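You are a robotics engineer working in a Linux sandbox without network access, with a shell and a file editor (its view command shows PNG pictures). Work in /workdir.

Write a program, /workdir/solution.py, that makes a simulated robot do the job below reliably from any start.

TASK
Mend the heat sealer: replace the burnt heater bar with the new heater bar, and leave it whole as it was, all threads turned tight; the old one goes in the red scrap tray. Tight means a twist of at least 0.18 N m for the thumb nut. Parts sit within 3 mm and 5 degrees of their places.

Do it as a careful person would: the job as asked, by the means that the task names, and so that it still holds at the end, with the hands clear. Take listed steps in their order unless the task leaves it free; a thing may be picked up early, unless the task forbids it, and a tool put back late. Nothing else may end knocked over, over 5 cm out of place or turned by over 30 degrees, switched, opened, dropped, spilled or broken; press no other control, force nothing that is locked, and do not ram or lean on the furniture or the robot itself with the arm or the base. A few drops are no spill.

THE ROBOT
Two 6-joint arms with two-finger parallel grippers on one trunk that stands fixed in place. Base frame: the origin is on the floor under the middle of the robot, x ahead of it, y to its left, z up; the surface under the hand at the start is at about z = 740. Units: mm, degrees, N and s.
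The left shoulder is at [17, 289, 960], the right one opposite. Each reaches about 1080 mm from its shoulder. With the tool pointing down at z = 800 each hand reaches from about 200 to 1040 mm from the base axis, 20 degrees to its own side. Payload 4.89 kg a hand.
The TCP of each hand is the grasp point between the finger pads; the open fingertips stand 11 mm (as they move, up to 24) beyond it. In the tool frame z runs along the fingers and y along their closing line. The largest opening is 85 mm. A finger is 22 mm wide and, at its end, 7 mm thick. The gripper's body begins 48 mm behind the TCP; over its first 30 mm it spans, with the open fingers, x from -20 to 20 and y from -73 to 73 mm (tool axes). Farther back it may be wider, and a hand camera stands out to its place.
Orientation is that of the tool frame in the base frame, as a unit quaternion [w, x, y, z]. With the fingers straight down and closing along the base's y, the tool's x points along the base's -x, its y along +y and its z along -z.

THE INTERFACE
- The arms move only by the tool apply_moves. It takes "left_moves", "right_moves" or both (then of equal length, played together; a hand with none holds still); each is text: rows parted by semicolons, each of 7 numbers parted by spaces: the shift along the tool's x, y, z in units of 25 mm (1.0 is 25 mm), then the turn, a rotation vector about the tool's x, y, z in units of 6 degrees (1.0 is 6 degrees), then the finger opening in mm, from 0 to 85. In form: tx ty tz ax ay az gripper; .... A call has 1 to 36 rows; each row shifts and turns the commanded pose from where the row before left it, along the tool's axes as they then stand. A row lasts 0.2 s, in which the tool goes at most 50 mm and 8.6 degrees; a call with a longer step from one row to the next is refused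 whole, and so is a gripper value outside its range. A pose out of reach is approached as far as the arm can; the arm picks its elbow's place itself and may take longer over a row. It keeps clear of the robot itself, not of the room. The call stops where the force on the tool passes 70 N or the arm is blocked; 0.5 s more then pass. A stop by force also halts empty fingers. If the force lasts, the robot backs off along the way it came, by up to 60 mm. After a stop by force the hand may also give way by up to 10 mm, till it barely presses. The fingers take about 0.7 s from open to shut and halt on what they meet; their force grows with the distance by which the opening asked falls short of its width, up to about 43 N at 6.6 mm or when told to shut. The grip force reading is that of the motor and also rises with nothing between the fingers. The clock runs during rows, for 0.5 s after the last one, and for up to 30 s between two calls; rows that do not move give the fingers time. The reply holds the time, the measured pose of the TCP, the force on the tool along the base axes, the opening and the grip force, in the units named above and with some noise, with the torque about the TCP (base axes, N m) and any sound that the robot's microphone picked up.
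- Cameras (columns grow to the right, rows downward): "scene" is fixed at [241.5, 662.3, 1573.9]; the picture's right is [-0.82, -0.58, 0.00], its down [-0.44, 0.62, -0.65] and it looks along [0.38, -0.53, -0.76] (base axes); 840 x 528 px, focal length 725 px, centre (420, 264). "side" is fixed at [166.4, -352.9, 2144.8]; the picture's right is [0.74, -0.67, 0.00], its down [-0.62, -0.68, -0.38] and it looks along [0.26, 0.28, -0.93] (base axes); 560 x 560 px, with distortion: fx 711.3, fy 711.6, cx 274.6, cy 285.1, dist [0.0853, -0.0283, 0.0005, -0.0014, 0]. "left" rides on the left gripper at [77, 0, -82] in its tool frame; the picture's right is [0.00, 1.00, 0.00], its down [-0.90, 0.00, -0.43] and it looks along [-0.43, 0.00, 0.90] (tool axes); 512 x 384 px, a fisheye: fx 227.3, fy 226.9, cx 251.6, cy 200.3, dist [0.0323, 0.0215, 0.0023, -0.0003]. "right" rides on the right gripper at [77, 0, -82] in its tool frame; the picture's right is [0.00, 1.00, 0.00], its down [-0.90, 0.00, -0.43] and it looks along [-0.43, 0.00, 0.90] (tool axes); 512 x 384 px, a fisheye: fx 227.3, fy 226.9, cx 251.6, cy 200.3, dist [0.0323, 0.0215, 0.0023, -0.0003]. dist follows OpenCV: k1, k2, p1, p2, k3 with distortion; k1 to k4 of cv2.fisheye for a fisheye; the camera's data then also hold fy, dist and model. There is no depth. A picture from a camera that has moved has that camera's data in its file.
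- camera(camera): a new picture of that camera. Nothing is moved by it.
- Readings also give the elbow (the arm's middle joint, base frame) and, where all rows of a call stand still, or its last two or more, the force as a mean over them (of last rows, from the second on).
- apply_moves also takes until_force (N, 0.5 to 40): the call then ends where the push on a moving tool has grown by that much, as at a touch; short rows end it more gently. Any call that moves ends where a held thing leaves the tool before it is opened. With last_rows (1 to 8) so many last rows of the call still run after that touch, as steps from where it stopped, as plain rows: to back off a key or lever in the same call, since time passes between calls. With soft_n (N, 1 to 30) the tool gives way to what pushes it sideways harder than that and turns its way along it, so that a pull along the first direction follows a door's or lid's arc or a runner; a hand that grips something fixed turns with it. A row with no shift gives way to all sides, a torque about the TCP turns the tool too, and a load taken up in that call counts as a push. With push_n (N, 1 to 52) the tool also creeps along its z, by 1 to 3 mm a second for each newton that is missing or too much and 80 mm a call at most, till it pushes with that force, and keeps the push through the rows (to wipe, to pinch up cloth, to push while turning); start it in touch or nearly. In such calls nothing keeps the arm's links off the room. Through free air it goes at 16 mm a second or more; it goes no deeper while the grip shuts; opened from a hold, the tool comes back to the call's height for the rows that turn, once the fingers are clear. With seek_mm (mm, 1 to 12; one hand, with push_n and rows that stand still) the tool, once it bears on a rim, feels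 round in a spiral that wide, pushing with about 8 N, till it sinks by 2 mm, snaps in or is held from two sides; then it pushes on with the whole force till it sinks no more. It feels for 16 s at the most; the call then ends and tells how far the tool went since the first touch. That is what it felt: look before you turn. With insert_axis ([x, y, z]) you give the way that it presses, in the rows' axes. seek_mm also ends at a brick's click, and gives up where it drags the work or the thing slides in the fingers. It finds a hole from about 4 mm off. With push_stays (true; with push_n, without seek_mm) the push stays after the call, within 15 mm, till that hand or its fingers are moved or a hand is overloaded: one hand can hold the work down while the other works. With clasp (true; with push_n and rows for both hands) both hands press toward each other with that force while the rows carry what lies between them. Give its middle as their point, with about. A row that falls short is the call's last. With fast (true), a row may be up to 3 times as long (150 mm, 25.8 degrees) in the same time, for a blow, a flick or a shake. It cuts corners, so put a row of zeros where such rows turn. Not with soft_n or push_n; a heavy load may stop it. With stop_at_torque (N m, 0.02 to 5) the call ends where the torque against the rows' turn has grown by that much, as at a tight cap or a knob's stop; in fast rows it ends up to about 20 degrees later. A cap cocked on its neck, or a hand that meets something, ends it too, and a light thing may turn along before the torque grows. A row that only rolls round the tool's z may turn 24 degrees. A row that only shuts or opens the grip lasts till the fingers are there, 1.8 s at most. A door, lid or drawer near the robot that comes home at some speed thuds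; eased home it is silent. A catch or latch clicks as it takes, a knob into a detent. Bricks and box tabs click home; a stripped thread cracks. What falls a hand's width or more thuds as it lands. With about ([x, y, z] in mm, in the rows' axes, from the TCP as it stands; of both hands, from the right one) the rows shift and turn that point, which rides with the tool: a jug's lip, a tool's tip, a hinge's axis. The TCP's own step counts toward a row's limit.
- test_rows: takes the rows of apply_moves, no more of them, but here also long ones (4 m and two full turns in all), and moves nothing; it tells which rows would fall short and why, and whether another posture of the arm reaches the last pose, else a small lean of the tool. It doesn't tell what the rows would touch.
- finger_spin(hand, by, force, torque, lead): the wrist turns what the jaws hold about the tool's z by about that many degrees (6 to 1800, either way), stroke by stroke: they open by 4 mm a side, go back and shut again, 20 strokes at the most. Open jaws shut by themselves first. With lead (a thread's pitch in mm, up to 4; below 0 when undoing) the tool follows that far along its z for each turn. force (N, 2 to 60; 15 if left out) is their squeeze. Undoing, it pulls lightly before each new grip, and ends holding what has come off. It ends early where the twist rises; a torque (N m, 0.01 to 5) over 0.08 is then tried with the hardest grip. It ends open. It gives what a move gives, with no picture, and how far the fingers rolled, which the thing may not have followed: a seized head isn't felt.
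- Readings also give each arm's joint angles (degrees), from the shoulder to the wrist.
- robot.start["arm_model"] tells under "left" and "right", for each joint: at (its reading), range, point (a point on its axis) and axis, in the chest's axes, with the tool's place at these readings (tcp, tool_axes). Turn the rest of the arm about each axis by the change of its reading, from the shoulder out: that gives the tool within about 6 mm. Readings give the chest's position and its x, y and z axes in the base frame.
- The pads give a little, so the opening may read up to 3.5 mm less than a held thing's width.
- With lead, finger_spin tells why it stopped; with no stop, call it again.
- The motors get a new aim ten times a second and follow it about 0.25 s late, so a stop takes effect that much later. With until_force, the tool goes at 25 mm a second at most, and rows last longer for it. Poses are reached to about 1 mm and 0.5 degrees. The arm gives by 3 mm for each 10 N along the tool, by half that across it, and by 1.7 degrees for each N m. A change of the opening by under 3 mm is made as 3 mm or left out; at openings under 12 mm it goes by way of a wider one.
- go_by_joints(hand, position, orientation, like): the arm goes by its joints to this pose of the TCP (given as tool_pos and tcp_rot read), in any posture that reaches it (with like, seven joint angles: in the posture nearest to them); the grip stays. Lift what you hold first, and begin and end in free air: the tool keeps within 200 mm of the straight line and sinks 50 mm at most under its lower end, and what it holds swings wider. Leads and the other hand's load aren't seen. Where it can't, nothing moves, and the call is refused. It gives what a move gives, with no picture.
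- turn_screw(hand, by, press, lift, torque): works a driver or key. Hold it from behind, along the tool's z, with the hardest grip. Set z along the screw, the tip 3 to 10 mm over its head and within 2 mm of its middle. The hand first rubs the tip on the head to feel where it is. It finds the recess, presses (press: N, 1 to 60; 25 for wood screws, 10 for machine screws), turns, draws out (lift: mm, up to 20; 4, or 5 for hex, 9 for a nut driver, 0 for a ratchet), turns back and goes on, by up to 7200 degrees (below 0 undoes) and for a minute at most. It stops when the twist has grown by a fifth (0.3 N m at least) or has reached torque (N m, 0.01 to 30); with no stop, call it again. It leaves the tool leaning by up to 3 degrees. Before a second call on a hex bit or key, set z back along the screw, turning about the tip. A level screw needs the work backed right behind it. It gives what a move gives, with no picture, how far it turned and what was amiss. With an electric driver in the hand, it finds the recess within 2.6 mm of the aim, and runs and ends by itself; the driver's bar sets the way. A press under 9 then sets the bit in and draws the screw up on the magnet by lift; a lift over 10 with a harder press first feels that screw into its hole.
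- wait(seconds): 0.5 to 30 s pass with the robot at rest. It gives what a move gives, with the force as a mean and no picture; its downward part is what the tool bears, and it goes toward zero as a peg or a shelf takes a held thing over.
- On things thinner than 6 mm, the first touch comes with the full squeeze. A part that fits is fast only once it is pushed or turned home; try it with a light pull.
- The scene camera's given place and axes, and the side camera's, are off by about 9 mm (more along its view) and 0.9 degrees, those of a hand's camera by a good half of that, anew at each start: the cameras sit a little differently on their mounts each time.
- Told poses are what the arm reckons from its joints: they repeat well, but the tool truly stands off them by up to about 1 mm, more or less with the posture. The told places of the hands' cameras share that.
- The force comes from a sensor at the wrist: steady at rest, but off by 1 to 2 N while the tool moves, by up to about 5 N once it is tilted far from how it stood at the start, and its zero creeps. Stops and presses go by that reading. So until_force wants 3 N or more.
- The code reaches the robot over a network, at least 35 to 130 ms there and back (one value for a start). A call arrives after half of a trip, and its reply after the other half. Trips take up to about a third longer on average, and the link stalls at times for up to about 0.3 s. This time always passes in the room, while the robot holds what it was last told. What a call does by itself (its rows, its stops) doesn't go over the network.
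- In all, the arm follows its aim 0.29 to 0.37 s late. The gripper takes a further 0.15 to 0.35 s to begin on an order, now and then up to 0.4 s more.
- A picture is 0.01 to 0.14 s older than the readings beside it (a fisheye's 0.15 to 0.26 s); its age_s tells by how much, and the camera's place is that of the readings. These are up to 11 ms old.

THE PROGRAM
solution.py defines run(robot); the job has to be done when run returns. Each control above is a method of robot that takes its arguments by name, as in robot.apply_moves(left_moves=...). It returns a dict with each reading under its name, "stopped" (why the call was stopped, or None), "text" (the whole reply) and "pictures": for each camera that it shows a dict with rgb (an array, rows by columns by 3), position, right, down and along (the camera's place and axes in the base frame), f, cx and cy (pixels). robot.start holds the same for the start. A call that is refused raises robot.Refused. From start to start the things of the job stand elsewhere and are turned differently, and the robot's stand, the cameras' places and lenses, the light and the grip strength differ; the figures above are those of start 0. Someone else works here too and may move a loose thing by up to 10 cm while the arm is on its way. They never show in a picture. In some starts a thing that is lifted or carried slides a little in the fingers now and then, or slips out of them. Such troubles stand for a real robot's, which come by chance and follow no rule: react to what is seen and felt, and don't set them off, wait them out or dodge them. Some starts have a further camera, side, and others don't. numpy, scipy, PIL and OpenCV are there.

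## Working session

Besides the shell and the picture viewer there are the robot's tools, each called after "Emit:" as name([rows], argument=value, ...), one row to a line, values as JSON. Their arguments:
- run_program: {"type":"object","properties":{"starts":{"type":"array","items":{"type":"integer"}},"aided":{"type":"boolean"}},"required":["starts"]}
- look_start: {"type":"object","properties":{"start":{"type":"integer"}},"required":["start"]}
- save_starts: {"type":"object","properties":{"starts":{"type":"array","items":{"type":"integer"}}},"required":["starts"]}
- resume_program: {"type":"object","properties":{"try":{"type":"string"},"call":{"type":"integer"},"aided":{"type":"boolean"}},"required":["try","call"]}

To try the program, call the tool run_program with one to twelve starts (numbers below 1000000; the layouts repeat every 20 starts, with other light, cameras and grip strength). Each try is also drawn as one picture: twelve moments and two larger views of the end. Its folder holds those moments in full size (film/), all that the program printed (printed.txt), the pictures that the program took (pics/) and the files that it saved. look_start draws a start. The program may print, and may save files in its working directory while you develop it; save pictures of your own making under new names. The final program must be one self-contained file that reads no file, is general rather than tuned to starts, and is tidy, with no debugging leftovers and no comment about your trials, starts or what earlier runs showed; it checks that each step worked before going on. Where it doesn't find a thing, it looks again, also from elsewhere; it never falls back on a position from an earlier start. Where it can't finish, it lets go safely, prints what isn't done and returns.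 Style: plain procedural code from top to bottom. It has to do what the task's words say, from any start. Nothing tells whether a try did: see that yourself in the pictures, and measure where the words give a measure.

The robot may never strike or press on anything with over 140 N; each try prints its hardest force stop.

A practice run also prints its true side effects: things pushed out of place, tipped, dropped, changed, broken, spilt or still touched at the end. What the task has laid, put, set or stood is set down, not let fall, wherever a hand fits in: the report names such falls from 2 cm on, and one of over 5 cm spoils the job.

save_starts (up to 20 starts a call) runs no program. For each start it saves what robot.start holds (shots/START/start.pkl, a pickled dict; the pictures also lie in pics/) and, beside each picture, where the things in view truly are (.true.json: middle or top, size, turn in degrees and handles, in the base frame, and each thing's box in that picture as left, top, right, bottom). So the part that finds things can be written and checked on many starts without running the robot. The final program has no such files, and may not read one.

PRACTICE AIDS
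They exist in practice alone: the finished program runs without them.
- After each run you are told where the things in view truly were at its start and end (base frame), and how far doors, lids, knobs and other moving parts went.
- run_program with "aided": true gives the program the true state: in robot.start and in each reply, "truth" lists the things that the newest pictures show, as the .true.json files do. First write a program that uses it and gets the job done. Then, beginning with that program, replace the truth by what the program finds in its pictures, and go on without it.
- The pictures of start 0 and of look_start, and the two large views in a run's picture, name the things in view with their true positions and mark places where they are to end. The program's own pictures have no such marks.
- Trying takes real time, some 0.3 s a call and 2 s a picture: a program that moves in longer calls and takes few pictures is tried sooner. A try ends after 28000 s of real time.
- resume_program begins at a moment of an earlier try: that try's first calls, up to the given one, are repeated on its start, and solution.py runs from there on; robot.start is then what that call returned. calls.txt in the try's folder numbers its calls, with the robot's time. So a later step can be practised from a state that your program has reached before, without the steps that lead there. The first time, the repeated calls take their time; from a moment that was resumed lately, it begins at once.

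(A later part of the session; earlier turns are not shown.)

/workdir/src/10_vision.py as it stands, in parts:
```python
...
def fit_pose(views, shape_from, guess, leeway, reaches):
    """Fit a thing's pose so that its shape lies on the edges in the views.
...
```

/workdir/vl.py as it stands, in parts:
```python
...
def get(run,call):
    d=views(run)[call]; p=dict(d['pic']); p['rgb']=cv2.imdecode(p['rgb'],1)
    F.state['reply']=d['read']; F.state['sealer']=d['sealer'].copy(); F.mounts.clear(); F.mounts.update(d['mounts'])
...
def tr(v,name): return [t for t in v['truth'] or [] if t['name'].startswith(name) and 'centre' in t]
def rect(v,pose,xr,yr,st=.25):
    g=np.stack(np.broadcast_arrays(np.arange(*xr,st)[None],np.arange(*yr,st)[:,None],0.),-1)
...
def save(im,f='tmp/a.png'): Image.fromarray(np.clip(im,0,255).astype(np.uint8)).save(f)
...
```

```bash
cd /workdir && cat src/10_vision.py
```

```text
# ---------------------------------------------------------------- cameras

def make_view(picture, hand=None):
    """A picture, with brownness as a fourth colour, together with what is needed to project into it."""
    axes = np.column_stack([picture['right'], picture['down'], picture['along']])
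    rgb = picture['rgb'].astype(np.float32) + 4
    view = {'colours': np.dstack([rgb, 100 * np.log(rgb[..., 0] / rgb[..., 2]).clip(0.1, 0.7)]), 'hand': hand,
            'place': np.array(picture['position'], float), 'axes': Rotation.from_matrix(axes).as_matrix(),
            'focal': np.array([picture['f'], picture.get('fy', picture['f'])]),
            'centre': np.array([picture['cx'], picture['cy']]) - 0.5,
            'dist': np.array(picture.get('dist', np.zeros(5)), float),
            'fisheye': picture.get('model') == 'fisheye'}
    if hand:
        view['tool_place'], view['tool_axes'] = tool_pose(hand)
        view['opening'] = reading(hand, 'grip_width')
    return view


def look(hand):
    """A new view from the hand's camera."""
    return make_view(state['robot'].camera(camera=hand)['pictures'][hand], hand)


def camera_pose(view):
    """Place and axes of the view's camera, corrected for how it sits on its mount."""
    mount = mounts.get(view['hand'], np.zeros(6))
    turn = Rotation.from_rotvec(np.radians(mount[3:])).as_matrix()
    return view['place'] + view['axes'] @ mount[:3], view['axes'] @ turn


def project(view, points):
    """Pixels (column, row) of points given in the base frame."""
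    place, axes = camera_pose(view)
    rays = (points - place) @ axes
    k = view['dist']
    if view['fisheye']:
        off_axis = np.maximum(np.linalg.norm(rays[..., :2], axis=-1), 1e-9)
        angle = np.minimum(np.arctan2(off_axis, rays[..., 2]), 1.6)
        scale = angle * np.polyval([k[3], k[2], k[1], k[0], 1], angle ** 2) / off_axis
    else:
        depth = np.maximum(rays[..., 2], 1.0)
        spread = np.minimum((rays[..., :2] ** 2).sum(-1) / depth ** 2, 1.0)
        scale = np.polyval([k[1], k[0], 1], spread) / depth
    return rays[..., :2] * scale[..., None] * view['focal'] + view['centre']


def in_sight(view, points):
    """Which points lie inside the picture and are not hidden by the camera's own gripper."""
    pixels = project(view, points)
    rows, columns = view['colours'].shape[:2]
    seen = (pixels > 3).all(-1) & (pixels < [columns - 4, rows - 4]).all(-1)
    if view['hand']:
        seen &= np.linalg.norm(pixels - [columns / 2, rows / 2], axis=-1) < 0.49 * columns
        eye = (camera_pose(view)[0] - view['tool_place']) @ view['tool_axes']
        rays = (points - view['tool_place']) @ view['tool_axes'] - eye
        run = np.minimum(rays[..., 0], -1e-3)
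        front, back = (13 - eye[0]) / run, np.minimum((-12 - eye[0]) / run, 1)
        depth = eye[2] + front * rays[..., 2]
        inner, outer = [np.abs(eye[1] + part * rays[..., 1]) - view['opening'] / 2 for part in (back, front)]
        tip = np.interp(view['opening'], [30, 60, 85], [28, 23, 16])
        finger = (depth < tip) & (inner > -1.5) & (outer < np.interp(tip - depth, [0, 25, 45], [20, 35, 90]))
        seen &= ~((front < 1) & (finger | (depth < -50)))
    return seen


def sample(view, pixels):
    """Colours at a grid of pixels."""
    return cv2.remap(view['colours'], pixels.astype(np.float32), None, cv2.INTER_LINEAR, borderMode=cv2.BORDER_REPLICATE)


def turn_z(yaw):
    return Rotation.from_euler('z', yaw, degrees=True).as_matrix()


def axes_of(pose):
    """The axes of a thing; its pose is x, y, z of the middle of its top, its yaw and its pitch."""
    return Rotation.from_euler('ZY', pose[3:5], degrees=True).as_matrix()


def to_base(pose, points):
    """Points of a thing's own frame in the base frame."""
    return np.asarray(points, float) @ axes_of(pose).T + pose[:3]


def to_own(pose, points):
    """Points of the base frame in a thing's own frame."""
    return (np.asarray(points, float) - pose[:3]) @ axes_of(pose)


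# ---------------------------------------------------------------- coarse search

def search(view, centre, radius, height, feature, score, yaws, step=2.0):
    """The best few matches of a pattern of boxes in the picture, seen as a map at the given height.

    feature turns colours into one number; score gets a function that gives the mean of that
    number in a box (x0, x1, y0, y1) of the thing's own frame. Returns scores and poses, the best first.
    """
    margin = int(PATTERN_REACH / step)
    half = int(radius / step) + margin
    size = 2 * half + 1
    ticks = (np.arange(size) - half) * step
    grid = np.stack(np.broadcast_arrays(ticks[None] + centre[0], ticks[:, None] + centre[1], height), -1)
    seen = in_sight(view, grid).astype(np.float32)
    layers = np.dstack([feature(sample(view, project(view, grid))[..., :3]) * seen, seen]).astype(np.float32)
    inner = ticks[margin:size - margin]
    beyond = np.hypot(inner[None], inner[:, None]) > radius
    matches = []
    for yaw in yaws:
        sums = cv2.integral(cv2.warpAffine(layers, cv2.getRotationMatrix2D((half, half), float(yaw), 1), (size, size)),
                            sdepth=cv2.CV_32F)

        def box(x0, x1, y0, y1):
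            x0, x1, y0, y1 = [int(np.floor(v / step + 1)) + margin for v in (x0, x1, y0, y1)]
            n = len(inner)
            total = (sums[y1:y1 + n, x1:x1 + n] - sums[y0:y0 + n, x1:x1 + n]
                     - sums[y1:y1 + n, x0:x0 + n] + sums[y0:y0 + n, x0:x0 + n])
            enough = total[..., 1] > 0.6 * (x1 - x0) * (y1 - y0)
            return np.where(enough, total[..., 0] / np.maximum(total[..., 1], 1e-3), np.nan)

        scores = np.nan_to_num(score(box), nan=-np.inf)
        scores[beyond] = -np.inf
        for _ in range(4):
            row, column = np.unravel_index(np.argmax(scores), scores.shape)
            if scores[row, column] > 0:
                x, y, _ = turn_z(yaw) @ [inner[column], inner[row], 0]
                matches.append((float(scores[row, column]), np.array([centre[0] + x, centre[1] + y, height, yaw, 0])))
            scores[np.hypot(inner[None] - inner[column], inner[:, None] - inner[row]) < 24] = -np.inf
    best = []
    for match in sorted(matches, key=lambda each: -each[0]):
        if len(best) < 5 and all(np.linalg.norm(match[1][:2] - pose[:2]) > 24 for _, pose in best):
            best.append(match)
    return best


def blueness(rgb):
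    return np.clip((np.log(rgb[..., 2] / rgb[..., 0]) + 0.05) / 0.25, 0, 1)


def redness(rgb):
    return np.clip((np.log(rgb[..., 0] / rgb[..., 1]) - 0.45) / 0.3, 0, 1)


def paleness(rgb):
    return np.log(rgb.min(-1)) - 0.5 * np.log(rgb[..., 0] / rgb[..., 2]).clip(0, None)


def brownness(rgb):
    return np.log(rgb[..., 0] / rgb[..., 2]).clip(-0.1, 0.8)


def darkness(rgb):
    return -np.log(rgb.max(-1))


def sealer_score(box):
    """A blue block whose near end and two sides border on something else."""
    inside = [box(-126, -104, -36, 36), box(-100, 0, -38, -18), box(-100, 0, 18, 38),
              box(0, 100, -38, -18), box(0, 100, 18, 38)]
    outside = [box(-158, -134, -36, 36), box(-120, 60, -70, -46), box(-120, 60, 46, 70)]
    return np.mean(inside, 0) - np.mean(outside, 0)


def tray_score(box):
    """A red rectangle of the tray's size."""
    inside = [box(-120, -40, -50, 50), box(-40, 40, -50, 50), box(40, 120, -50, 50)]
    outside = [box(-145, -127, -50, 50), box(127, 145, -50, 50), box(-110, 110, -75, -57), box(-110, 110, 57, 75)]
    return np.mean(inside, 0) - np.nan_to_num(outside, nan=0.3).mean(0)


def strip_score(length, width):
    """Score of a strip that stands out from both its flanks all along, and stops at its ends."""
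    def score(box):
        cuts = np.linspace(-length / 2 + 2, length / 2 - 2, 6)
        inner, near, far = width / 2 - 1, width / 2 + 5, width / 2 + 13
        steps = [box(a, b, -inner, inner) - np.fmax(box(a, b, near, far), box(a, b, -far, -near))
                 for a, b in zip(cuts, cuts[1:])]
        ends = [box(s * (length / 2 - 6) - 5, s * (length / 2 - 6) + 5, -inner, inner)
                - box(s * (length / 2 + 8) - 5, s * (length / 2 + 8) + 5, -inner, inner) for s in (-1, 1)]
        weakest = np.min(steps, 0)
        return weakest + 0.5 * np.minimum(np.nan_to_num(ends).mean(0), 2 * weakest)
    return score


def cover_score(box):
    """Two steel ends on a browner ground, with brown tape between them."""
    ends = [box(x - 9, x + 9, -9, 9) for x in (-84, 84)]
    flanks = [np.fmin(box(x - 9, x + 9, 20, 28), box(x - 9, x + 9, -28, -20)) for x in (-84, 84)]
    tape = np.minimum(box(-68, 0, -7, 7), box(0, 68, -7, 7))
    ground = np.fmax(box(-68, 68, 20, 28), box(-68, 68, -28, -20))
    return np.min([flanks[0] - ends[0], flanks[1] - ends[1], tape - np.maximum(*ends)], 0) + 0.5 * (tape - ground)


def nut_score(box):
    """A dark spot of the nut's size with lighter ground on at least three sides."""
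    sides = np.sort([box(19, 27, -9, 9), box(-27, -19, -9, 9), box(-9, 9, 19, 27), box(-9, 9, -27, -19)], 0)
    return box(-9, 9, -9, 9) - (sides[2] + sides[3]) / 2


# ---------------------------------------------------------------- fine fits
#
# A shape lists outline points in a thing's own frame, one to a row: x, y, z, the outward direction
# (x, y), and how the colour (red, green, blue, brownness) changes when the outline is crossed outward.

def line_shape(start, end, count, outward, change):
    """A straight piece of outline in the top of a thing."""
    return np.hstack([np.linspace([*start, 0], [*end, 0], count), np.tile([*outward, *change], (count, 1))])


def box_shape(length, width, change, counts=(40, 12)):
    """A rectangle in the top of a thing, without its corners."""
    x, y, gap = length / 2, width / 2, min(1.5, width / 4)
    return np.vstack([line_shape((2 - x, s * y), (x - 2, s * y), counts[0], (0, s), change) for s in (-1, 1)]
                     + [line_shape((s * x, gap - y), (s * x, y - gap), counts[1], (s, 0), change) for s in (-1, 1)])


def ring_shape(x, radius, count, change):
    """A circle in the top of a thing."""
    angles = (np.arange(count) + 0.5) * 2 * np.pi / count
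    rays = np.column_stack([np.cos(angles), np.sin(angles)])
    return np.hstack([[x, 0] + radius * rays, np.zeros((count, 1)), rays, np.tile(change, (count, 1))])


def sealer_shape(eye):
    """The skyline of the rounded top edges of the sealer's body, as seen from a point above it."""
    shape = np.vstack([line_shape((SEALER_NEAR + 12, s * SEALER_HALF), (125, s * SEALER_HALF), 50, (0, s), LESS_BLUE)
                       for s in (-1, 1)] + [line_shape((SEALER_NEAR, -30), (SEALER_NEAR, 30), 30, (-1, 0), LESS_BLUE)])
    outward = np.pad(shape[:, 3:5], ((0, 0), (0, 1)))
    core = shape[:, :3] - SEALER_ROUND * (outward + UP)
    slope = np.arctan2(((core - eye) * outward).sum(1), eye[2] - core[:, 2])[:, None]
    shape[:, :3] = core + SEALER_ROUND * (np.cos(slope) * outward + np.sin(slope) * UP)
    return shape


def new_bar_shape(eye):
    """The white bar with its two holes and its grey heater strip."""
    return np.vstack([box_shape(PART_LENGTH, BAR_WIDTH, DARKER), box_shape(*STRIP_SIZE, LIGHTER, (30, 4)),
                      ring_shape(-STUD_X, BAR_HOLE, 16, LIGHTER), ring_shape(STUD_X, BAR_HOLE, 16, LIGHTER)])


def cover_shape(eye):
    """The brown tape of the cover, and its steel ends, which may look lighter or darker than the ground."""
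    ends = box_shape(PART_LENGTH, COVER_WIDTH, ANY_CHANGE, (60, 8))
    return np.vstack([box_shape(*TAPE_SIZE, LESS_BROWN), ends[np.abs(ends[:, 0]) > TAPE_SIZE[0] / 2 + 3],
                      ring_shape(-STUD_X, BAR_HOLE, 12, ANY_CHANGE), ring_shape(STUD_X, BAR_HOLE, 12, ANY_CHANGE)])


def burnt_bar_shape(eye):
    """The dark bar."""
    return box_shape(PART_LENGTH, BAR_WIDTH, LIGHTER)


def nut_shape(eye):
    """The skyline of a thumb nut's head: its upper rim on the far side, its lower rim on the near side."""
    shape = ring_shape(0, NUT_RADIUS, 48, LIGHTER)
    shape[((shape[:, :2] - eye[:2]) * shape[:, 3:5]).sum(1) < 0, 2] = -NUT_HEAD
    return shape


def find_edges(view, pose, shape, reach):
    """The strongest edge near each outline point, looking up to reach pixels along its normal.

    Returns the pixels found, the normals, and which of the points gave an edge.
    """
    points = to_base(pose, shape[:, :3])
    outward = np.pad(shape[:, 3:5], ((0, 0), (0, 1)))
    pixels = project(view, points)
    along = project(view, to_base(pose, shape[:, :3] + 0.5 * np.cross(outward, UP))) - pixels
    along /= np.linalg.norm(along, axis=1, keepdims=True)
    normals = along[:, ::-1] * [1, -1]
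    normals *= np.sign(((project(view, to_base(pose, shape[:, :3] + 0.5 * outward)) - pixels) * normals).sum(1))[:, None]
    offsets = np.arange(-reach - 1, reach + 1.01, 0.25)
    lines = pixels[:, None] + offsets[None, :, None] * normals[:, None]
    profile = np.mean([sample(view, lines + s * along[:, None]) for s in (-0.8, 0, 0.8)], 0)
    change = 4 * gaussian_filter1d(profile, 3.0, axis=1, order=1, mode='nearest')
    strength = np.where(shape[:, 5:].any(1)[:, None], (change * shape[:, None, 5:]).sum(-1), np.abs(change).mean(-1))
    peak = np.argmax(strength[:, 3:-3], 1) + 3
    before, top, after = [strength[np.arange(len(peak)), peak + i] for i in (-1, 0, 1)]
    shift = 0.25 * np.clip(0.5 * (after - before) / np.maximum(2 * top - before - after, 1e-6), -1, 1)
    good = (top > EDGE_STRENGTH) & (top >= before) & (top >= after) & in_sight(view, points)
    return pixels + (offsets[peak] + shift)[:, None] * normals, normals, good


def fit_pose(views, shape_from, guess, leeway, reaches):
    """Fit a thing's pose so that its shape lies on the edges in the views.

    leeway tells how far each number may be expected to lie from the guess. Six further numbers after the
    pose's five fit the camera's seat on its mount too. Returns the pose and the share of the outline
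    that lies on an edge, for the worse of its lengthwise and crosswise parts.
    """
    guess, leeway = np.array(guess, float), np.array(leeway, float)

    def pose_of(steps):
        numbers = guess + steps * leeway
        if len(numbers) > 5:
            mounts[views[0]['hand']] = numbers[5:]
        return numbers[:5]

    def gaps(steps):
        pose = pose_of(steps)
        return np.concatenate([((project(view, to_base(pose, shape[:, :3])) - found) * normals).sum(1)
                               for view, shape, (found, normals, _) in zip(views, shapes, edges)])

    steps = np.zeros(len(guess))
    for reach in reaches:
        pose = pose_of(steps)
        shapes = [shape_from(to_own(pose, camera_pose(view)[0])) for view in views]
        edges = [find_edges(view, pose, shape, reach) for view, shape in zip(views, shapes)]
        good = np.concatenate([edge[2] for edge in edges])
        steps = least_squares(lambda trial: np.r_[gaps(trial)[good], 0.4 * trial], steps,
                              loss='cauchy', f_scale=max(0.2 * reach, 0.7), max_nfev=20).x
    pose, hits = pose_of(steps), good & (np.abs(gaps(steps)) < 1.0)
    seen = np.concatenate([in_sight(view, to_base(pose, shape[:, :3])) for view, shape in zip(views, shapes)])
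    crosswise = np.abs(np.vstack(shapes)[:, 3]) > 0.7
    return pose, min((hits & part).sum() / max((seen & part).sum(), 0.3 * part.sum()) for part in (crosswise, ~crosswise))


# For each part: its feature, its score and the turns to try in the search, and its shape.
LOOKS = {'thumb nut': (darkness, nut_score, [0], nut_shape),
         'cover': (brownness, cover_score, range(-90, 90, 3), cover_shape),
         'burnt bar': (darkness, strip_score(PART_LENGTH, BAR_WIDTH), range(-90, 90, 3), burnt_bar_shape),
         'new bar': (paleness, strip_score(PART_LENGTH, BAR_WIDTH), range(-90, 90, 3), new_bar_shape)}
```

```bash
cd /workdir && cat src/20_find.py src/30_handle.py
```

```text
# ---------------------------------------------------------------- finding things

def table_height():
    return state['sealer'][2] - DECK


def spot_sealer(view, centre, radius, step=2.0):
    """The score and rough pose of the sealer in a view."""
    matches = search(view, centre, radius, table_height() + DECK, blueness, sealer_score, range(-40, 41, 4), step)
    return matches[0] if matches else (0, None)


def fit_sealer(view, guess):
    return fit_pose([view], sealer_shape, guess, [5, 5, 0, 2, 0], (12, 5, 2))


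def find_sealer(hand, guesses):
    """Look down on each guessed place in turn, till the sealer is seen well."""
    for guess in guesses:
        for _ in range(3):
            lookout = [min(guess[0], 620) - 10, guess[1], table_height() + 290]
            place = arms[hand]['place']
            play(hand, rows_to(hand, [min(place[0], lookout[0]), place[1], max(place[2], lookout[2] - 80)])
                 + rows_to(hand, lookout, pointing_down(0)) + still_rows(hand))
            view = look(hand)
            score, pose = spot_sealer(view, guess, 250)
            if score < 0.5:
                break
            fitted, share = fit_pose([view], sealer_shape, pose, [5, 5, 15, 2, 0], (12, 5, 2))
            if np.linalg.norm(pose[:2] - guess[:2]) < 45 and share > GOOD_FIT:
                state['sealer'][[0, 1, 3]] = fitted[[0, 1, 3]]
                return
            guess = pose
    raise Setback('the sealer was not found')


def first_guesses(pictures):
    """Places to look for the sealer: those that the first pictures suggest, then all along the table."""
    found = [spot_sealer(make_view(picture, name if name in SIDE else None), (520, 0), 400, 4.0)
             for name, picture in pictures.items()]
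    found = sorted([each for each in found if each[0] > 0.4], key=lambda each: -each[0])
    return [pose for _, pose in found] + [np.array([480.0, y]) for y in (0, -200, 200)]


def calibration_views(hand):
    """Views of the sealer from several sides, each with the camera over its middle line."""
    views = []
    for x, height, yaw in [(-70, 104, 0), (-40, 94, 80), (-40, 94, -80), (-77, CARRY, 0)]:
        yaw += state['sealer'][3]
        go(hand, to_base(state['sealer'], [x, 0, height]) + turn_z(yaw) @ [77, 0, 0], pointing_down(yaw))
        views.append(look(hand))
    return views


def fit_mount(hand, views):
    """Fit the camera's seat on its mount and the sealer's pose together, and tell whether they fit."""
    pose, share = fit_pose(views, sealer_shape, np.r_[state['sealer'], np.zeros(6)],
                           [8, 8, 0, 3, 0, 5, 5, 8, 0.7, 0.7, 0.7], (20, 10, 4, 2))
    if share < 0.8:
        del mounts[hand]
        raise Setback('the views of the sealer do not agree')
    state['sealer'] = pose


def feel_deck(hand):
    """Take the height of the deck from a touch on the near thumb nut."""
    nut_top = HEIGHT['cover'] + HEIGHT['thumb nut']
    expected = to_base(state['sealer'], [-STUD_X, 0, nut_top + FINGERTIP])
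    travel(hand, expected + 22 * UP, state['sealer'][3])
    grip(hand, 0)
    if not lower(hand, expected[2] - 22, force=4, step=1.0):
        raise Setback('the thumb nut was not felt')
    state['sealer'][2] += tool_pose(hand)[0][2] - expected[2]
    play(hand, rise_rows(hand, 20) + grip_rows(hand, 40))


def bring_in(hand, guesses, feel):
    """Bring the hand over the sealer, in place of the other one, and calibrate its camera on it."""
    rest(OTHER[hand])
    find_sealer(hand, guesses)
    if hand not in mounts:
        views = calibration_views(hand)
        fit_mount(hand, views)
        if feel:
            feel_deck(hand)
            fit_mount(hand, views)


def hover(hand):
    """Stand over the middle of the sealer and measure its pose anew. Returns the view."""
    for height in (CARRY, CARRY, CARRY + 100, CARRY):
        travel(hand, to_base(state['sealer'], [0, 0, height]), state['sealer'][3])
        view = look(hand)
        pose, share = fit_sealer(view, state['sealer'])
        if share < GOOD_FIT:
            score, rough = spot_sealer(view, state['sealer'], 150)
            if score > 0.5:
                pose, share = fit_sealer(view, rough)
        if share > GOOD_FIT:
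            moved = np.abs(pose - state['sealer']).max()
            state['sealer'] = pose
            if moved < 5 and height == CARRY:
                return view
    raise Setback('the sealer was not seen')


def spot_part(view, part, centre, radius, ground):
    """The pose of a part that lies upright at the given height in a view, or None."""
    feature, score, yaws, shape = LOOKS[part]
    for _, rough in search(view, centre, radius, ground + HEIGHT[part], feature, score, yaws, 2.0 if radius < 150 else 3.0):
        pose, share = fit_pose([view], shape, rough, [5, 5, 0, 0 if len(yaws) == 1 else 3, 0], (6, 3, 2))
        if share > GOOD_FIT:
            return pose
    return None


def lookouts(hand):
    """Places high over the table from which all the ground round the sealer is seen."""
    spots = [(20, 200), (20, 0), (20, -170), (130, 250), (-90, 300), (-110, 80), (-110, -130), (40, 400)]
    return [to_base(state['sealer'], [x, SIDE[hand] * y, 220]) for x, y in spots]


def find_part(hand, part, expected=None):
    """The pose of a part on the table: look where it is expected, then from one lookout after another."""
    places = lookouts(hand)
    if expected is not None:
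        own = to_own(state['sealer'], expected[:3])
        places.insert(0, to_base(state['sealer'], [min(own[0], 130 if abs(own[1]) > 150 else 40), own[1], 130]))
    grip(hand, 85)
    for place in places:
        travel(hand, place, state['sealer'][3])
        pose = spot_part(look(hand), part, place, 130 if len(places) > 8 and place is places[0] else 280, table_height())
        if pose is not None:
            return pose
    raise Setback(f'the {part} was not found')


def find_tray(hand):
    """The pose of the scrap tray's rim."""
    expected = to_own(state['sealer'], state['tray'][:3])
    for place in [to_base(state['sealer'], [min(expected[0], 40), expected[1], 170])] + lookouts(hand):
        travel(hand, place, state['sealer'][3])
        if spot_tray(look(hand), place, 250):
            return
    raise Setback('the scrap tray was not found')


def spot_tray(view, centre, radius):
    """Note the pose of the tray, and tell whether the view shows it."""
    matches = search(view, centre, radius, table_height() + TRAY_RIM / 2, redness, tray_score, range(-90, 90, 4), 3.0)
    if not matches or matches[0][0] < 0.6:
        return False
    state['tray'] = matches[0][1]
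    return True


def free_places(hand, part):
    """Places on bare table beside the sealer with room for the part and the fingers, the handiest first."""
    sealer, step = state['sealer'], 4.0
    grip(hand, 85)
    travel(hand, lookouts(hand)[0], sealer[3])
    view = look(hand)
    own = np.stack(np.broadcast_arrays(np.arange(-220, 260, step)[:, None],
                                       SIDE[hand] * np.arange(60, 520, step)[None], -DECK), -1)
    grid = to_base(sealer, own)
    seen = in_sight(view, grid)
    tones = cv2.GaussianBlur(np.log(sample(view, project(view, grid))[..., :3]), (0, 0), 0.8)
    hues = tones[..., :2] - tones[..., 1:]
    odd = np.abs(hues - np.median(hues[seen], 0)).max(-1) > 0.09
    edgy = cv2.morphologyEx(tones[..., 1], cv2.MORPH_GRADIENT, np.ones((3, 3))) > 0.35
    clutter = cv2.morphologyEx((odd | edgy).astype(np.uint8), cv2.MORPH_OPEN, np.ones((2, 2)))
    bare = np.pad(seen & (clutter == 0), 1).astype(np.uint8)
    room = step * cv2.distanceTransform(bare, cv2.DIST_L2, 5)[1:-1, 1:-1]
    if part != 'thumb nut':
        room = cv2.erode(room, np.ones((int((PART_LENGTH - 50) / step), 1)))
    cost = np.linalg.norm(own[..., :2] - [0, SIDE[hand] * 130], axis=-1) + 15 * np.maximum(60 - room, 0)
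    places = []
    while len(places) < 3:
        best = np.unravel_index(np.argmin(cost), cost.shape)
        if room[best] < 35:
            break
        places.append(grid[best])
        cost[np.linalg.norm(grid - grid[best], axis=-1) < 60] = np.inf
    if not places:
        raise Setback(f'there is no free place for the {part}')
    return places


def held_pose(view, part):
    """The pose of the part between the fingers."""
    yaw = yaw_of(view['tool_axes'])
    best, nominal = (None, 0), view['tool_place'] + (HEIGHT[part] - HOLD) * UP
    leeway = [3, 2, 1, 0, 1] if part == 'thumb nut' else [4, 2, 4, 1, 4]
    for slide, pitch in [(0, 0), (6, 0), (-6, 0), (0, 8), (0, -8), (13, 0), (-13, 0), (0, 16), (0, -16)]:
        guess = np.r_[nominal + turn_z(yaw) @ [slide, 0, 0], yaw, pitch]
        best = max(best, fit_pose([view], LOOKS[part][3], guess, leeway, (9, 4, 2, 2)), key=lambda fit: fit[1])
        if best[1] > 0.8:
            break
    if best[1] < GOOD_FIT:
        raise Setback(f'the {part} does not sit well in the fingers')
    return best[0]


# ---------------------------------------------------------------- picking up and setting down

def clearance(place, yaw, opening):
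    """The least distance from the gripper and its camera to the sealer, with the TCP at a place."""
    half = opening / 2
    sections = [(11, half + 8, 23), (13, half + 13, -5), (16, half + 24, -15), (18, half + 32, -24),
                (18, half + 34, -34), (20, max(63, half + 32), -60), (45, 45, -100), (50, 50, -200)]
    points = [(sx * x, sy * y, z) for x, y, z in sections for sx in (-1, 0, 1) for sy in (-1, 0, 1)]
    points += [(x, y, z) for x in (60, 100) for y in (-20, 20) for z in (-62, -100)]
    own = to_own(state['sealer'], place + np.array(points) @ pointing_down(yaw).T)
    return min(np.maximum(low - own, own - high).max(1).min() for low, high in np.array(SEALER_BOXES, float))


def plan_grip(part, pose):
    """The place and yaw for a grip on a part on the table, and whether it is at the part's middle."""
    ahead = state['sealer'][3]
    if part == 'thumb nut':
        options = [(0, ahead + turn) for turn in range(-90, 91, 15)]
    else:
        turn = (pose[3] - ahead + 90) % 180 - 90
        options = [(along, ahead + each) for along in (0, 20, -20, 40, -40, 60, -60, 85, -85)
                   for each in (turn, turn - 180 * np.sign(turn)) if abs(each) < 120]
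    grips = []
    for along, yaw in options:
        place = to_base(pose, [along, 0, HOLD - HEIGHT[part]])
        room = clearance(place, yaw, WIDTH[part] + 10)
        grips.append((min(room, 4) - 0.02 * abs(along) - 0.002 * abs(yaw - ahead), place, yaw, along == 0))
    return max(grips, key=lambda each: each[0])[1:]


def take_hold(hand, part):
    """Shut the fingers and check that the part is between them."""
    grip(hand, 0)
    if abs(reading(hand, 'grip_width') - WIDTH[part]) > 2.5:
        grip(hand, WIDTH[part] + 10)
        raise Setback(f'the fingers did not close on the {part}')
    arms[hand]['holds'] = part


def let_go(hand):
    """Open the fingers a little and draw them up from the part."""
    part, arms[hand]['holds'] = arms[hand]['holds'], None
    grip(hand, WIDTH[part] + 9)
    go(hand, arms[hand]['place'] + 35 * UP)


def reach_round(hand, part, place, yaw):
    """Sink the opened fingers round a part, with the TCP ending at a place."""
    play(hand, grip_rows(hand, WIDTH[part] + 10) + rows_to(hand, place + 28 * UP, pointing_down(yaw)) + still_rows(hand))
    go(hand, place + 24 * UP, pointing_down(yaw))
    if lower(hand, place[2], force=6, step=3.0):
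        go(hand, arms[hand]['place'] + 30 * UP)
        raise Setback(f'the fingers met something on their way to the {part}')


def pick_up(hand, part, expected):
    """Find a part on the table and take it by its middle."""
    pose = find_part(hand, part, expected)
    for _ in range(5):
        place, yaw, centred = plan_grip(part, pose)
        grip(hand, 45)
        travel(hand, place + 65 * UP, yaw)
        seen = spot_part(look(hand), part, pose, 120, table_height())
        if seen is None:
            pose = find_part(hand, part, pose)
            continue
        moved, pose = np.linalg.norm(seen[:2] - pose[:2]), seen
        place, turned, centred = plan_grip(part, pose)
        if moved > 8 or abs(turned - yaw) > 16:
            continue
        state['last seen'] = pose
        reach_round(hand, part, place, turned)
        take_hold(hand, part)
        if centred:
            return
        raise Setback(f'the {part} lies too near the sealer')
    raise Setback(f'the {part} was not reached')


def set_down(hand, place, yaw):
    """Lower the held part till it rests, and tell how much higher than the given place that is."""
    travel(hand, place + (HOLD + 30) * UP, yaw)
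    if not lower(hand, place[2] + HOLD + 7, force=6, step=4.0):
        lower(hand, place[2] + HOLD - 5, force=5, step=1.5)
    return tool_pose(hand)[0][2] - HOLD - place[2]


def lay_aside(hand, places):
    """Set the held part on the table at the first of the places that proves free. Returns that place."""
    for place in places:
        if set_down(hand, place, state['sealer'][3]) < 9:
            break
    let_go(hand)
    return place
```

```bash
cd /workdir && cat src/40_steps.py && cat vl.py t6.py && ls runs
```

```text
# ---------------------------------------------------------------- work on the studs

def stud_place(stud, height):
    return to_base(state['sealer'], [*state['studs'][stud], height])


def recentre(hand, centre):
    """Shift the middle of the strokes by what the sideways force at the end of a stroke tells."""
    force = reading(hand, 'wrist_force') @ turn_z(state['sealer'][3])
    return centre + turn_z(state['sealer'][3]) @ np.clip(SIDEWAYS_GIVE * force * [0.6, 0.3, 0], -0.7, 0.7)


def unscrew(hand, stud):
    """Turn a thumb nut off its stud and lift it clear."""
    grip(hand, 35)
    hover(hand)
    ahead = state['sealer'][3]
    centre = stud_place(stud, HEIGHT['cover'] + HOLD + 0.5 + state['risen'][stud])
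    travel(hand, centre + 28 * UP, ahead - STROKE / 2)
    reach_round(hand, 'thumb nut', centre, ahead - STROKE / 2)
    for _ in range(24):
        take_hold(hand, 'thumb nut')
        rise = PITCH * STROKE / 360
        play(hand, roll_rows(hand, STROKE) + rise_rows(hand, rise) + still_rows(hand, 3), touching=True)
        state['risen'][stud] = min(state['risen'][stud] + rise, 5.0)
        centre, before = recentre(hand, centre) + rise * UP, reading(hand, 'wrist_force')[2]
        play(hand, rise_rows(hand, 2.5) + still_rows(hand, 3), touching=True)
        if before - reading(hand, 'wrist_force')[2] < 2.0:
            if not play(hand, rise_rows(hand, 12, 1.5), until_force=4):
                hover(hand)
                state['studs'][stud] = to_own(state['sealer'], centre)[:2]
                return
        arms[hand]['holds'] = None
        play(hand, rows_to(hand, centre) + grip_rows(hand, 35) + roll_rows(hand, -STROKE) + still_rows(hand, 1))
        play(hand, rows_to(hand, centre, pointing_down(ahead - STROKE / 2)) + still_rows(hand, 1))
    raise Setback('the thumb nut does not come off')


def lift_off(hand, part):
    """Take the cover or the burnt bar by its middle and draw it up off the studs."""
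    grip(hand, WIDTH[part] + 10)
    hover(hand)
    reach_round(hand, part, to_base(state['sealer'], [0, 0, HOLD]), state['sealer'][3])
    take_hold(hand, part)
    if play(hand, rise_rows(hand, STUD_TIP + 6, 3.0), until_force=12):
        raise Setback(f'the {part} sticks on the studs')


def circle_rows(hand, radius):
    """Rows that take the hand once round a small level circle about its place."""
    middle, rows = arms[hand]['place'], []
    for angle in np.linspace(0, 2 * np.pi, 11):
        rows += rows_to(hand, middle + radius * np.array([np.cos(angle), np.sin(angle), 0]))
    return rows + rows_to(hand, middle)


def slide_on(hand, goal, axes, clear, radii):
    """Lower the held part onto the studs from clear millimetres over the TCP's goal; tell whether it got there.

    Where it is caught, it is rubbed round in growing circles under a light push.
    """
    settle(hand, goal + clear * UP, axes)
    for radius in (0, *radii):
        if radius:
            caught = tool_pose(hand)[0][2]
            go(hand, [goal[0], goal[1], caught + 2], axes)
            play(hand, rows_to(hand, [goal[0], goal[1], caught - 1.5], axes, 1.0) + circle_rows(hand, radius),
                 touching=True)
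        lower(hand, goal[2] - 3, force=4, step=0.7)
        if tool_pose(hand)[0][2] < goal[2] + 2.5:
            return True
    return False


def seat_strip(hand, part):
    """Put the held bar or cover over both studs, down on its seat."""
    for _ in range(4):
        pose = held_pose(hover(hand), part)
        place, axes = tool_pose(hand)
        seat = np.r_[to_base(state['sealer'], [0, 0, HEIGHT[part]]), state['sealer'][3:]]
        if abs(pose[4]) > 12 or np.abs(to_own(pose, place) - [0, 0, HOLD - HEIGHT[part]]).max() > 12:
            raise Setback(f'the {part} has slid too far in the fingers')
        goal, axes = to_base(seat, to_own(pose, place)), axes_of(seat) @ axes_of(pose).T @ axes
        if slide_on(hand, goal, axes, STUD_TIP + 4, (0.7, 0.7, 1.2)):
            let_go(hand)
            return
        go(hand, goal + (STUD_TIP + 10) * UP)
    raise Setback(f'the {part} does not go onto the studs')


def is_seated(hand, part):
    """Whether the bar or the cover is seen on its seat."""
    seat = np.r_[to_base(state['sealer'], [0, 0, HEIGHT[part]]), state['sealer'][3:]]
    grip(hand, 45)
    pose, share = fit_pose([hover(hand)], LOOKS[part][3], seat, [3, 3, 4, 1, 2], (8, 4, 2))
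    return share > GOOD_FIT and np.abs(pose - seat).max() < 3


def start_nut(hand, stud):
    """Put the held nut over its stud, down to the start of the thread."""
    reference = to_own(held_pose(look(hand), 'thumb nut'), tool_pose(hand)[0])
    for _ in range(3):
        pose = held_pose(hover(hand), 'thumb nut')
        slid = (to_own(pose, tool_pose(hand)[0]) - reference) * [1, 0, 0]
        goal = stud_place(stud, HEIGHT['cover'] + 4.5 + HOLD) + axes_of(state['sealer']) @ slid
        travel(hand, goal + 15 * UP, state['sealer'][3])
        if slide_on(hand, goal, pointing_down(state['sealer'][3]), 9, (0.8, 1.5, 2.2)):
            return
        go(hand, goal + 15 * UP)
    raise Setback('the thumb nut does not go onto its stud')


def twist(hand):
    """The twist with which the nut resists a clockwise turn."""
    return reading(hand, 'torque')[2]


def screw_down(hand, stud):
    """Turn a started nut down its stud and tighten it."""
    ahead = state['sealer'][3]
    centre = stud_place(stud, HEIGHT['cover'] + 5.0 + HOLD)
    lowest = centre[2] - 4.5
    for _ in range(24):
        arms[hand]['holds'] = None
        play(hand, grip_rows(hand, 35) + rows_to(hand, centre)
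             + roll_rows(hand, ahead + STROKE / 2 - yaw_of(arms[hand]['axes'])) + still_rows(hand, 1))
        play(hand, rows_to(hand, centre, pointing_down(ahead + STROKE / 2)) + still_rows(hand, 1))
        take_hold(hand, 'thumb nut')
        if play(hand, roll_rows(hand, -STROKE, 15.0) + still_rows(hand), touching=True, stop_at_torque=SEATED_TWIST):
            break
        centre = recentre(hand, centre)
        centre[2] = max(centre[2] - PITCH * STROKE / 360, lowest)
    else:
        raise Setback('the thumb nut does not come down on the cover')
    arms[hand]['holds'] = None
    play(hand, grip_rows(hand, 35) + rows_to(hand, centre)
         + roll_rows(hand, ahead + STROKE / 2 - yaw_of(arms[hand]['axes'])) + still_rows(hand, 3))
    zero = twist(hand)
    take_hold(hand, 'thumb nut')
    twists = []
    for _ in range(20):
        play(hand, roll_rows(hand, -8) + still_rows(hand, 3), touching=True)
        twists.append(twist(hand) - zero)
        if np.mean(twists[-2:]) > TIGHT_TWIST:
            break
    print('twists', np.round(twists, 2))
    let_go(hand)


# ---------------------------------------------------------------- the job

def clear_hand(hand):
    """After a setback, lay what the hand holds on the table, and open it."""
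    if arms[hand]['holds']:
        state['last seen'] = lay_aside(hand, state['free'])
    grip(hand, 40)


def persist(hand, step, *arguments):
    """Do a step, trying again after each setback."""
    for attempt in range(ATTEMPTS):
        try:
            if attempt:
                clear_hand(hand)
            return step(hand, *arguments)
        except Setback as setback:
            print(f'Setback: {setback}.')
    raise Setback(f'{ATTEMPTS} attempts failed')


def remove_nut(hand, stud):
    state['free'] = free_places(hand, 'thumb nut')
    unscrew(hand, stud)
    return lay_aside(hand, state['free'])


def remove_cover(hand):
    state['free'] = free_places(hand, 'cover')
    lift_off(hand, 'cover')
    return lay_aside(hand, state['free'])


def scrap_bar(hand):
    find_tray(hand)
    lift_off(hand, 'burnt bar')
    tray = state['tray']
    set_down(hand, np.r_[tray[:2], table_height() + TRAY_FLOOR], tray[3])
    let_go(hand)


def fit_strip(hand, part, expected):
    state['free'] = free_places(hand, part)
    pick_up(hand, part, expected)
    seat_strip(hand, part)
    if not is_seated(hand, part):
        raise Setback(f'the {part} is not on its seat')


def fit_nut(hand, stud, expected):
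    pick_up(hand, 'thumb nut', expected)
    start_nut(hand, stud)
    screw_down(hand, stud)


def run(robot):
    state.clear()
    mounts.clear()
    state.update(robot=robot, reply=robot.start, sealer=np.array([0, 0, USUAL_TABLE + DECK, 0, 0]),
                 studs=[(-STUD_X, 0), (STUD_X, 0)], risen=[0, 0], free=[])
    for hand in SIDE:
        place, axes = tool_pose(hand)
        arms[hand] = {'place': place, 'axes': axes, 'opening': 85, 'readings': 0, 'holds': None}
    worker, helper = 'right', 'left'
    try:
        guesses = first_guesses(robot.start['pictures'])
        persist(worker, bring_in, guesses, True)
        state['tray'] = np.r_[to_base(state['sealer'], [0, 250, 0]), 0, 0]
        nuts = [persist(worker, remove_nut, stud) for stud in (0, 1)]
        cover = persist(worker, remove_cover)
        persist(helper, bring_in, [state['sealer']], False)
        persist(helper, scrap_bar)
        persist(worker, bring_in, [state['sealer']], False)
        persist(worker, fit_strip, 'new bar', None)
        persist(worker, fit_strip, 'cover', cover)
        for stud in (0, 1):
            persist(worker, fit_nut, stud, nuts[stud])
        rest(worker)
    except Setback as setback:
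        print(f'Not finished: {setback}.')
import pickle,numpy as np,cv2
import final as F
from PIL import Image
np.set_printoptions(precision=2,suppress=True,linewidth=190)
_c={}
def views(run):
    if run not in _c: _c[run]={v['call']:v for v in pickle.load(open(f'/workdir/runs/{run}/views.pkl','rb'))}
    return _c[run]
def get(run,call):
    d=views(run)[call]; p=dict(d['pic']); p['rgb']=cv2.imdecode(p['rgb'],1)
    F.state['reply']=d['read']; F.state['sealer']=d['sealer'].copy(); F.mounts.clear(); F.mounts.update(d['mounts'])
    v=F.make_view(p,d['hand']); v['truth']=d['truth']; v['rgb']=v['colours'][...,:3]-4; return v
def tr(v,name): return [t for t in v['truth'] or [] if t['name'].startswith(name) and 'centre' in t]
def rect(v,pose,xr,yr,st=.25):
    g=np.stack(np.broadcast_arrays(np.arange(*xr,st)[None],np.arange(*yr,st)[:,None],0.),-1)
    return F.sample(v,F.project(v,F.to_base(np.array(pose,float),g)))[...,:3]
def save(im,f='tmp/a.png'): Image.fromarray(np.clip(im,0,255).astype(np.uint8)).save(f)
def overlay(v,pose,shape,sc=3,col=(255,0,0),im=None):
    if im is None: im=cv2.resize(v['rgb'],None,fx=sc,fy=sc,interpolation=cv2.INTER_CUBIC).clip(0,255).astype(np.uint8)
    sh=shape(F.to_own(pose,F.camera_pose(v)[0])); P=F.to_base(pose,sh[:,:3])
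    for p,s in zip(F.project(v,P),F.in_sight(v,P)): cv2.circle(im,tuple(((p+.5)*sc-.5).round().astype(int).tolist()),1,col if s else (0,255,255),-1)
    return im
from vl import *
def resid(v,pose,shape,reach=2):
    f,n,g=F.find_edges(v,pose,shape,reach)
    r=((f-F.project(v,F.to_base(pose,shape[:,:3])))*n).sum(1); r[~g]=np.nan; return r
if __name__=='__main__':
 for run,cs in(('013_start18',(230,232,238)),('013_start0',(224,226)),('013_start1',(224,226)),('013_start12',(370,))):
  for c in cs:
    v=get(run,c); t=tr(v,'jaw')[0]['centre']
    p,sh=F.fit_pose([v],F.cover_shape,[t[0],t[1],754,0,0],[5,5,0,3,0],(6,3,2)); S=F.cover_shape(0); r=resid(v,p,S)
    print(run,c,'%.2f'%sh,' | '.join('%.1f %d/%d'%(np.nanmedian(r[a:b]) if np.isfinite(r[a:b]).any() else 9,(np.abs(r[a:b])<1).sum(),b-a) for a,b in[(0,40),(40,80),(80,92),(92,104),(104,len(S)-40),(len(S)-40,len(S)-32),(len(S)-32,len(S)-24),(len(S)-24,len(S)-12),(len(S)-12,len(S))]))
002_start0
003_start0
004_start0
005_start0
006_start0
007_start0
008_start0
009_start0
010_start0
011_start0
012_start1
012_start11
012_start12
012_start15
012_start18
012_start19
012_start3
012_start6
013_start0
013_start1
013_start12
013_start18
```

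```bash
cd /workdir && python3 t6.py && nproc && ls runs/013_start0 && cat runs/013_start0/printed.txt
```

```text
013_start18 230 0.56 -0.9 28/40 | -1.5 0/40 | -1.5 0/12 | -0.8 10/12 | -0.0 32/32 | -0.1 8/8 | 0.1 8/8 | -0.6 12/12 | -0.5 12/12
013_start18 232 0.59 -0.9 30/40 | -1.4 0/40 | -1.4 0/12 | -0.9 9/12 | 0.1 32/32 | -0.2 8/8 | -0.0 8/8 | -0.4 12/12 | -0.1 12/12
013_start18 238 0.47 -2.0 0/40 | -0.8 24/40 | 9.0 0/12 | -0.9 12/12 | 0.0 16/32 | 9.0 0/8 | 0.4 8/8 | 9.0 0/12 | -0.5 12/12
013_start0 224 0.79 -0.4 40/40 | -0.7 37/40 | -1.5 0/12 | -0.6 12/12 | -0.2 24/32 | 0.1 8/8 | -0.1 8/8 | -0.3 12/12 | -0.5 12/12
013_start0 226 0.98 -0.4 40/40 | -0.5 40/40 | -0.8 12/12 | -0.8 11/12 | 0.1 32/32 | -0.0 8/8 | -0.0 8/8 | -0.5 12/12 | -0.4 12/12
013_start1 224 0.82 -0.7 40/40 | -1.0 21/40 | -1.0 10/12 | -0.4 12/12 | -0.1 29/32 | 0.0 8/8 | -0.2 8/8 | -0.4 12/12 | -0.5 12/12
013_start1 226 0.84 -0.5 40/40 | -1.0 21/40 | -0.6 12/12 | -0.4 12/12 | -0.0 32/32 | -0.1 8/8 | -0.1 8/8 | -0.5 12/12 | -0.3 12/12
013_start12 370 0.94 -0.5 40/40 | -0.8 36/40 | -0.3 12/12 | -0.4 12/12 | -0.2 31/32 | -0.2 8/8 | -0.1 8/8 | -0.1 12/12 | -0.6 8/12
2
calls.txt
film
film.png
log.txt
pics
printed.txt
solution.py
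views.pkl
Setback: the cover was not found.
Setback: the cover was not found.
Setback: the cover was not found.
Setback: the cover was not found.
Setback: the cover was not found.
Setback: the cover was not found.
Not finished: 6 attempts failed.
time 719.3 calls 345
```

```bash
cd /workdir && cat > t7.py <<'E'
from vl import *
ims=[]
for run,c in (('013_start18',232),('013_start0',226),('013_start1',226),('013_start12',370)):
    v=get(run,c); t=tr(v,'jaw')[0]['centre']
    p,sh=F.fit_pose([v],F.cover_shape,[t[0],t[1],754,0,0],[5,5,0,3,0],(6,3,2))
    ims.append(rect(v,p,(-115,115),(-25,25),.2))
save(np.vstack(ims))
E
python3 t7.py
```

```text
(no output)
```

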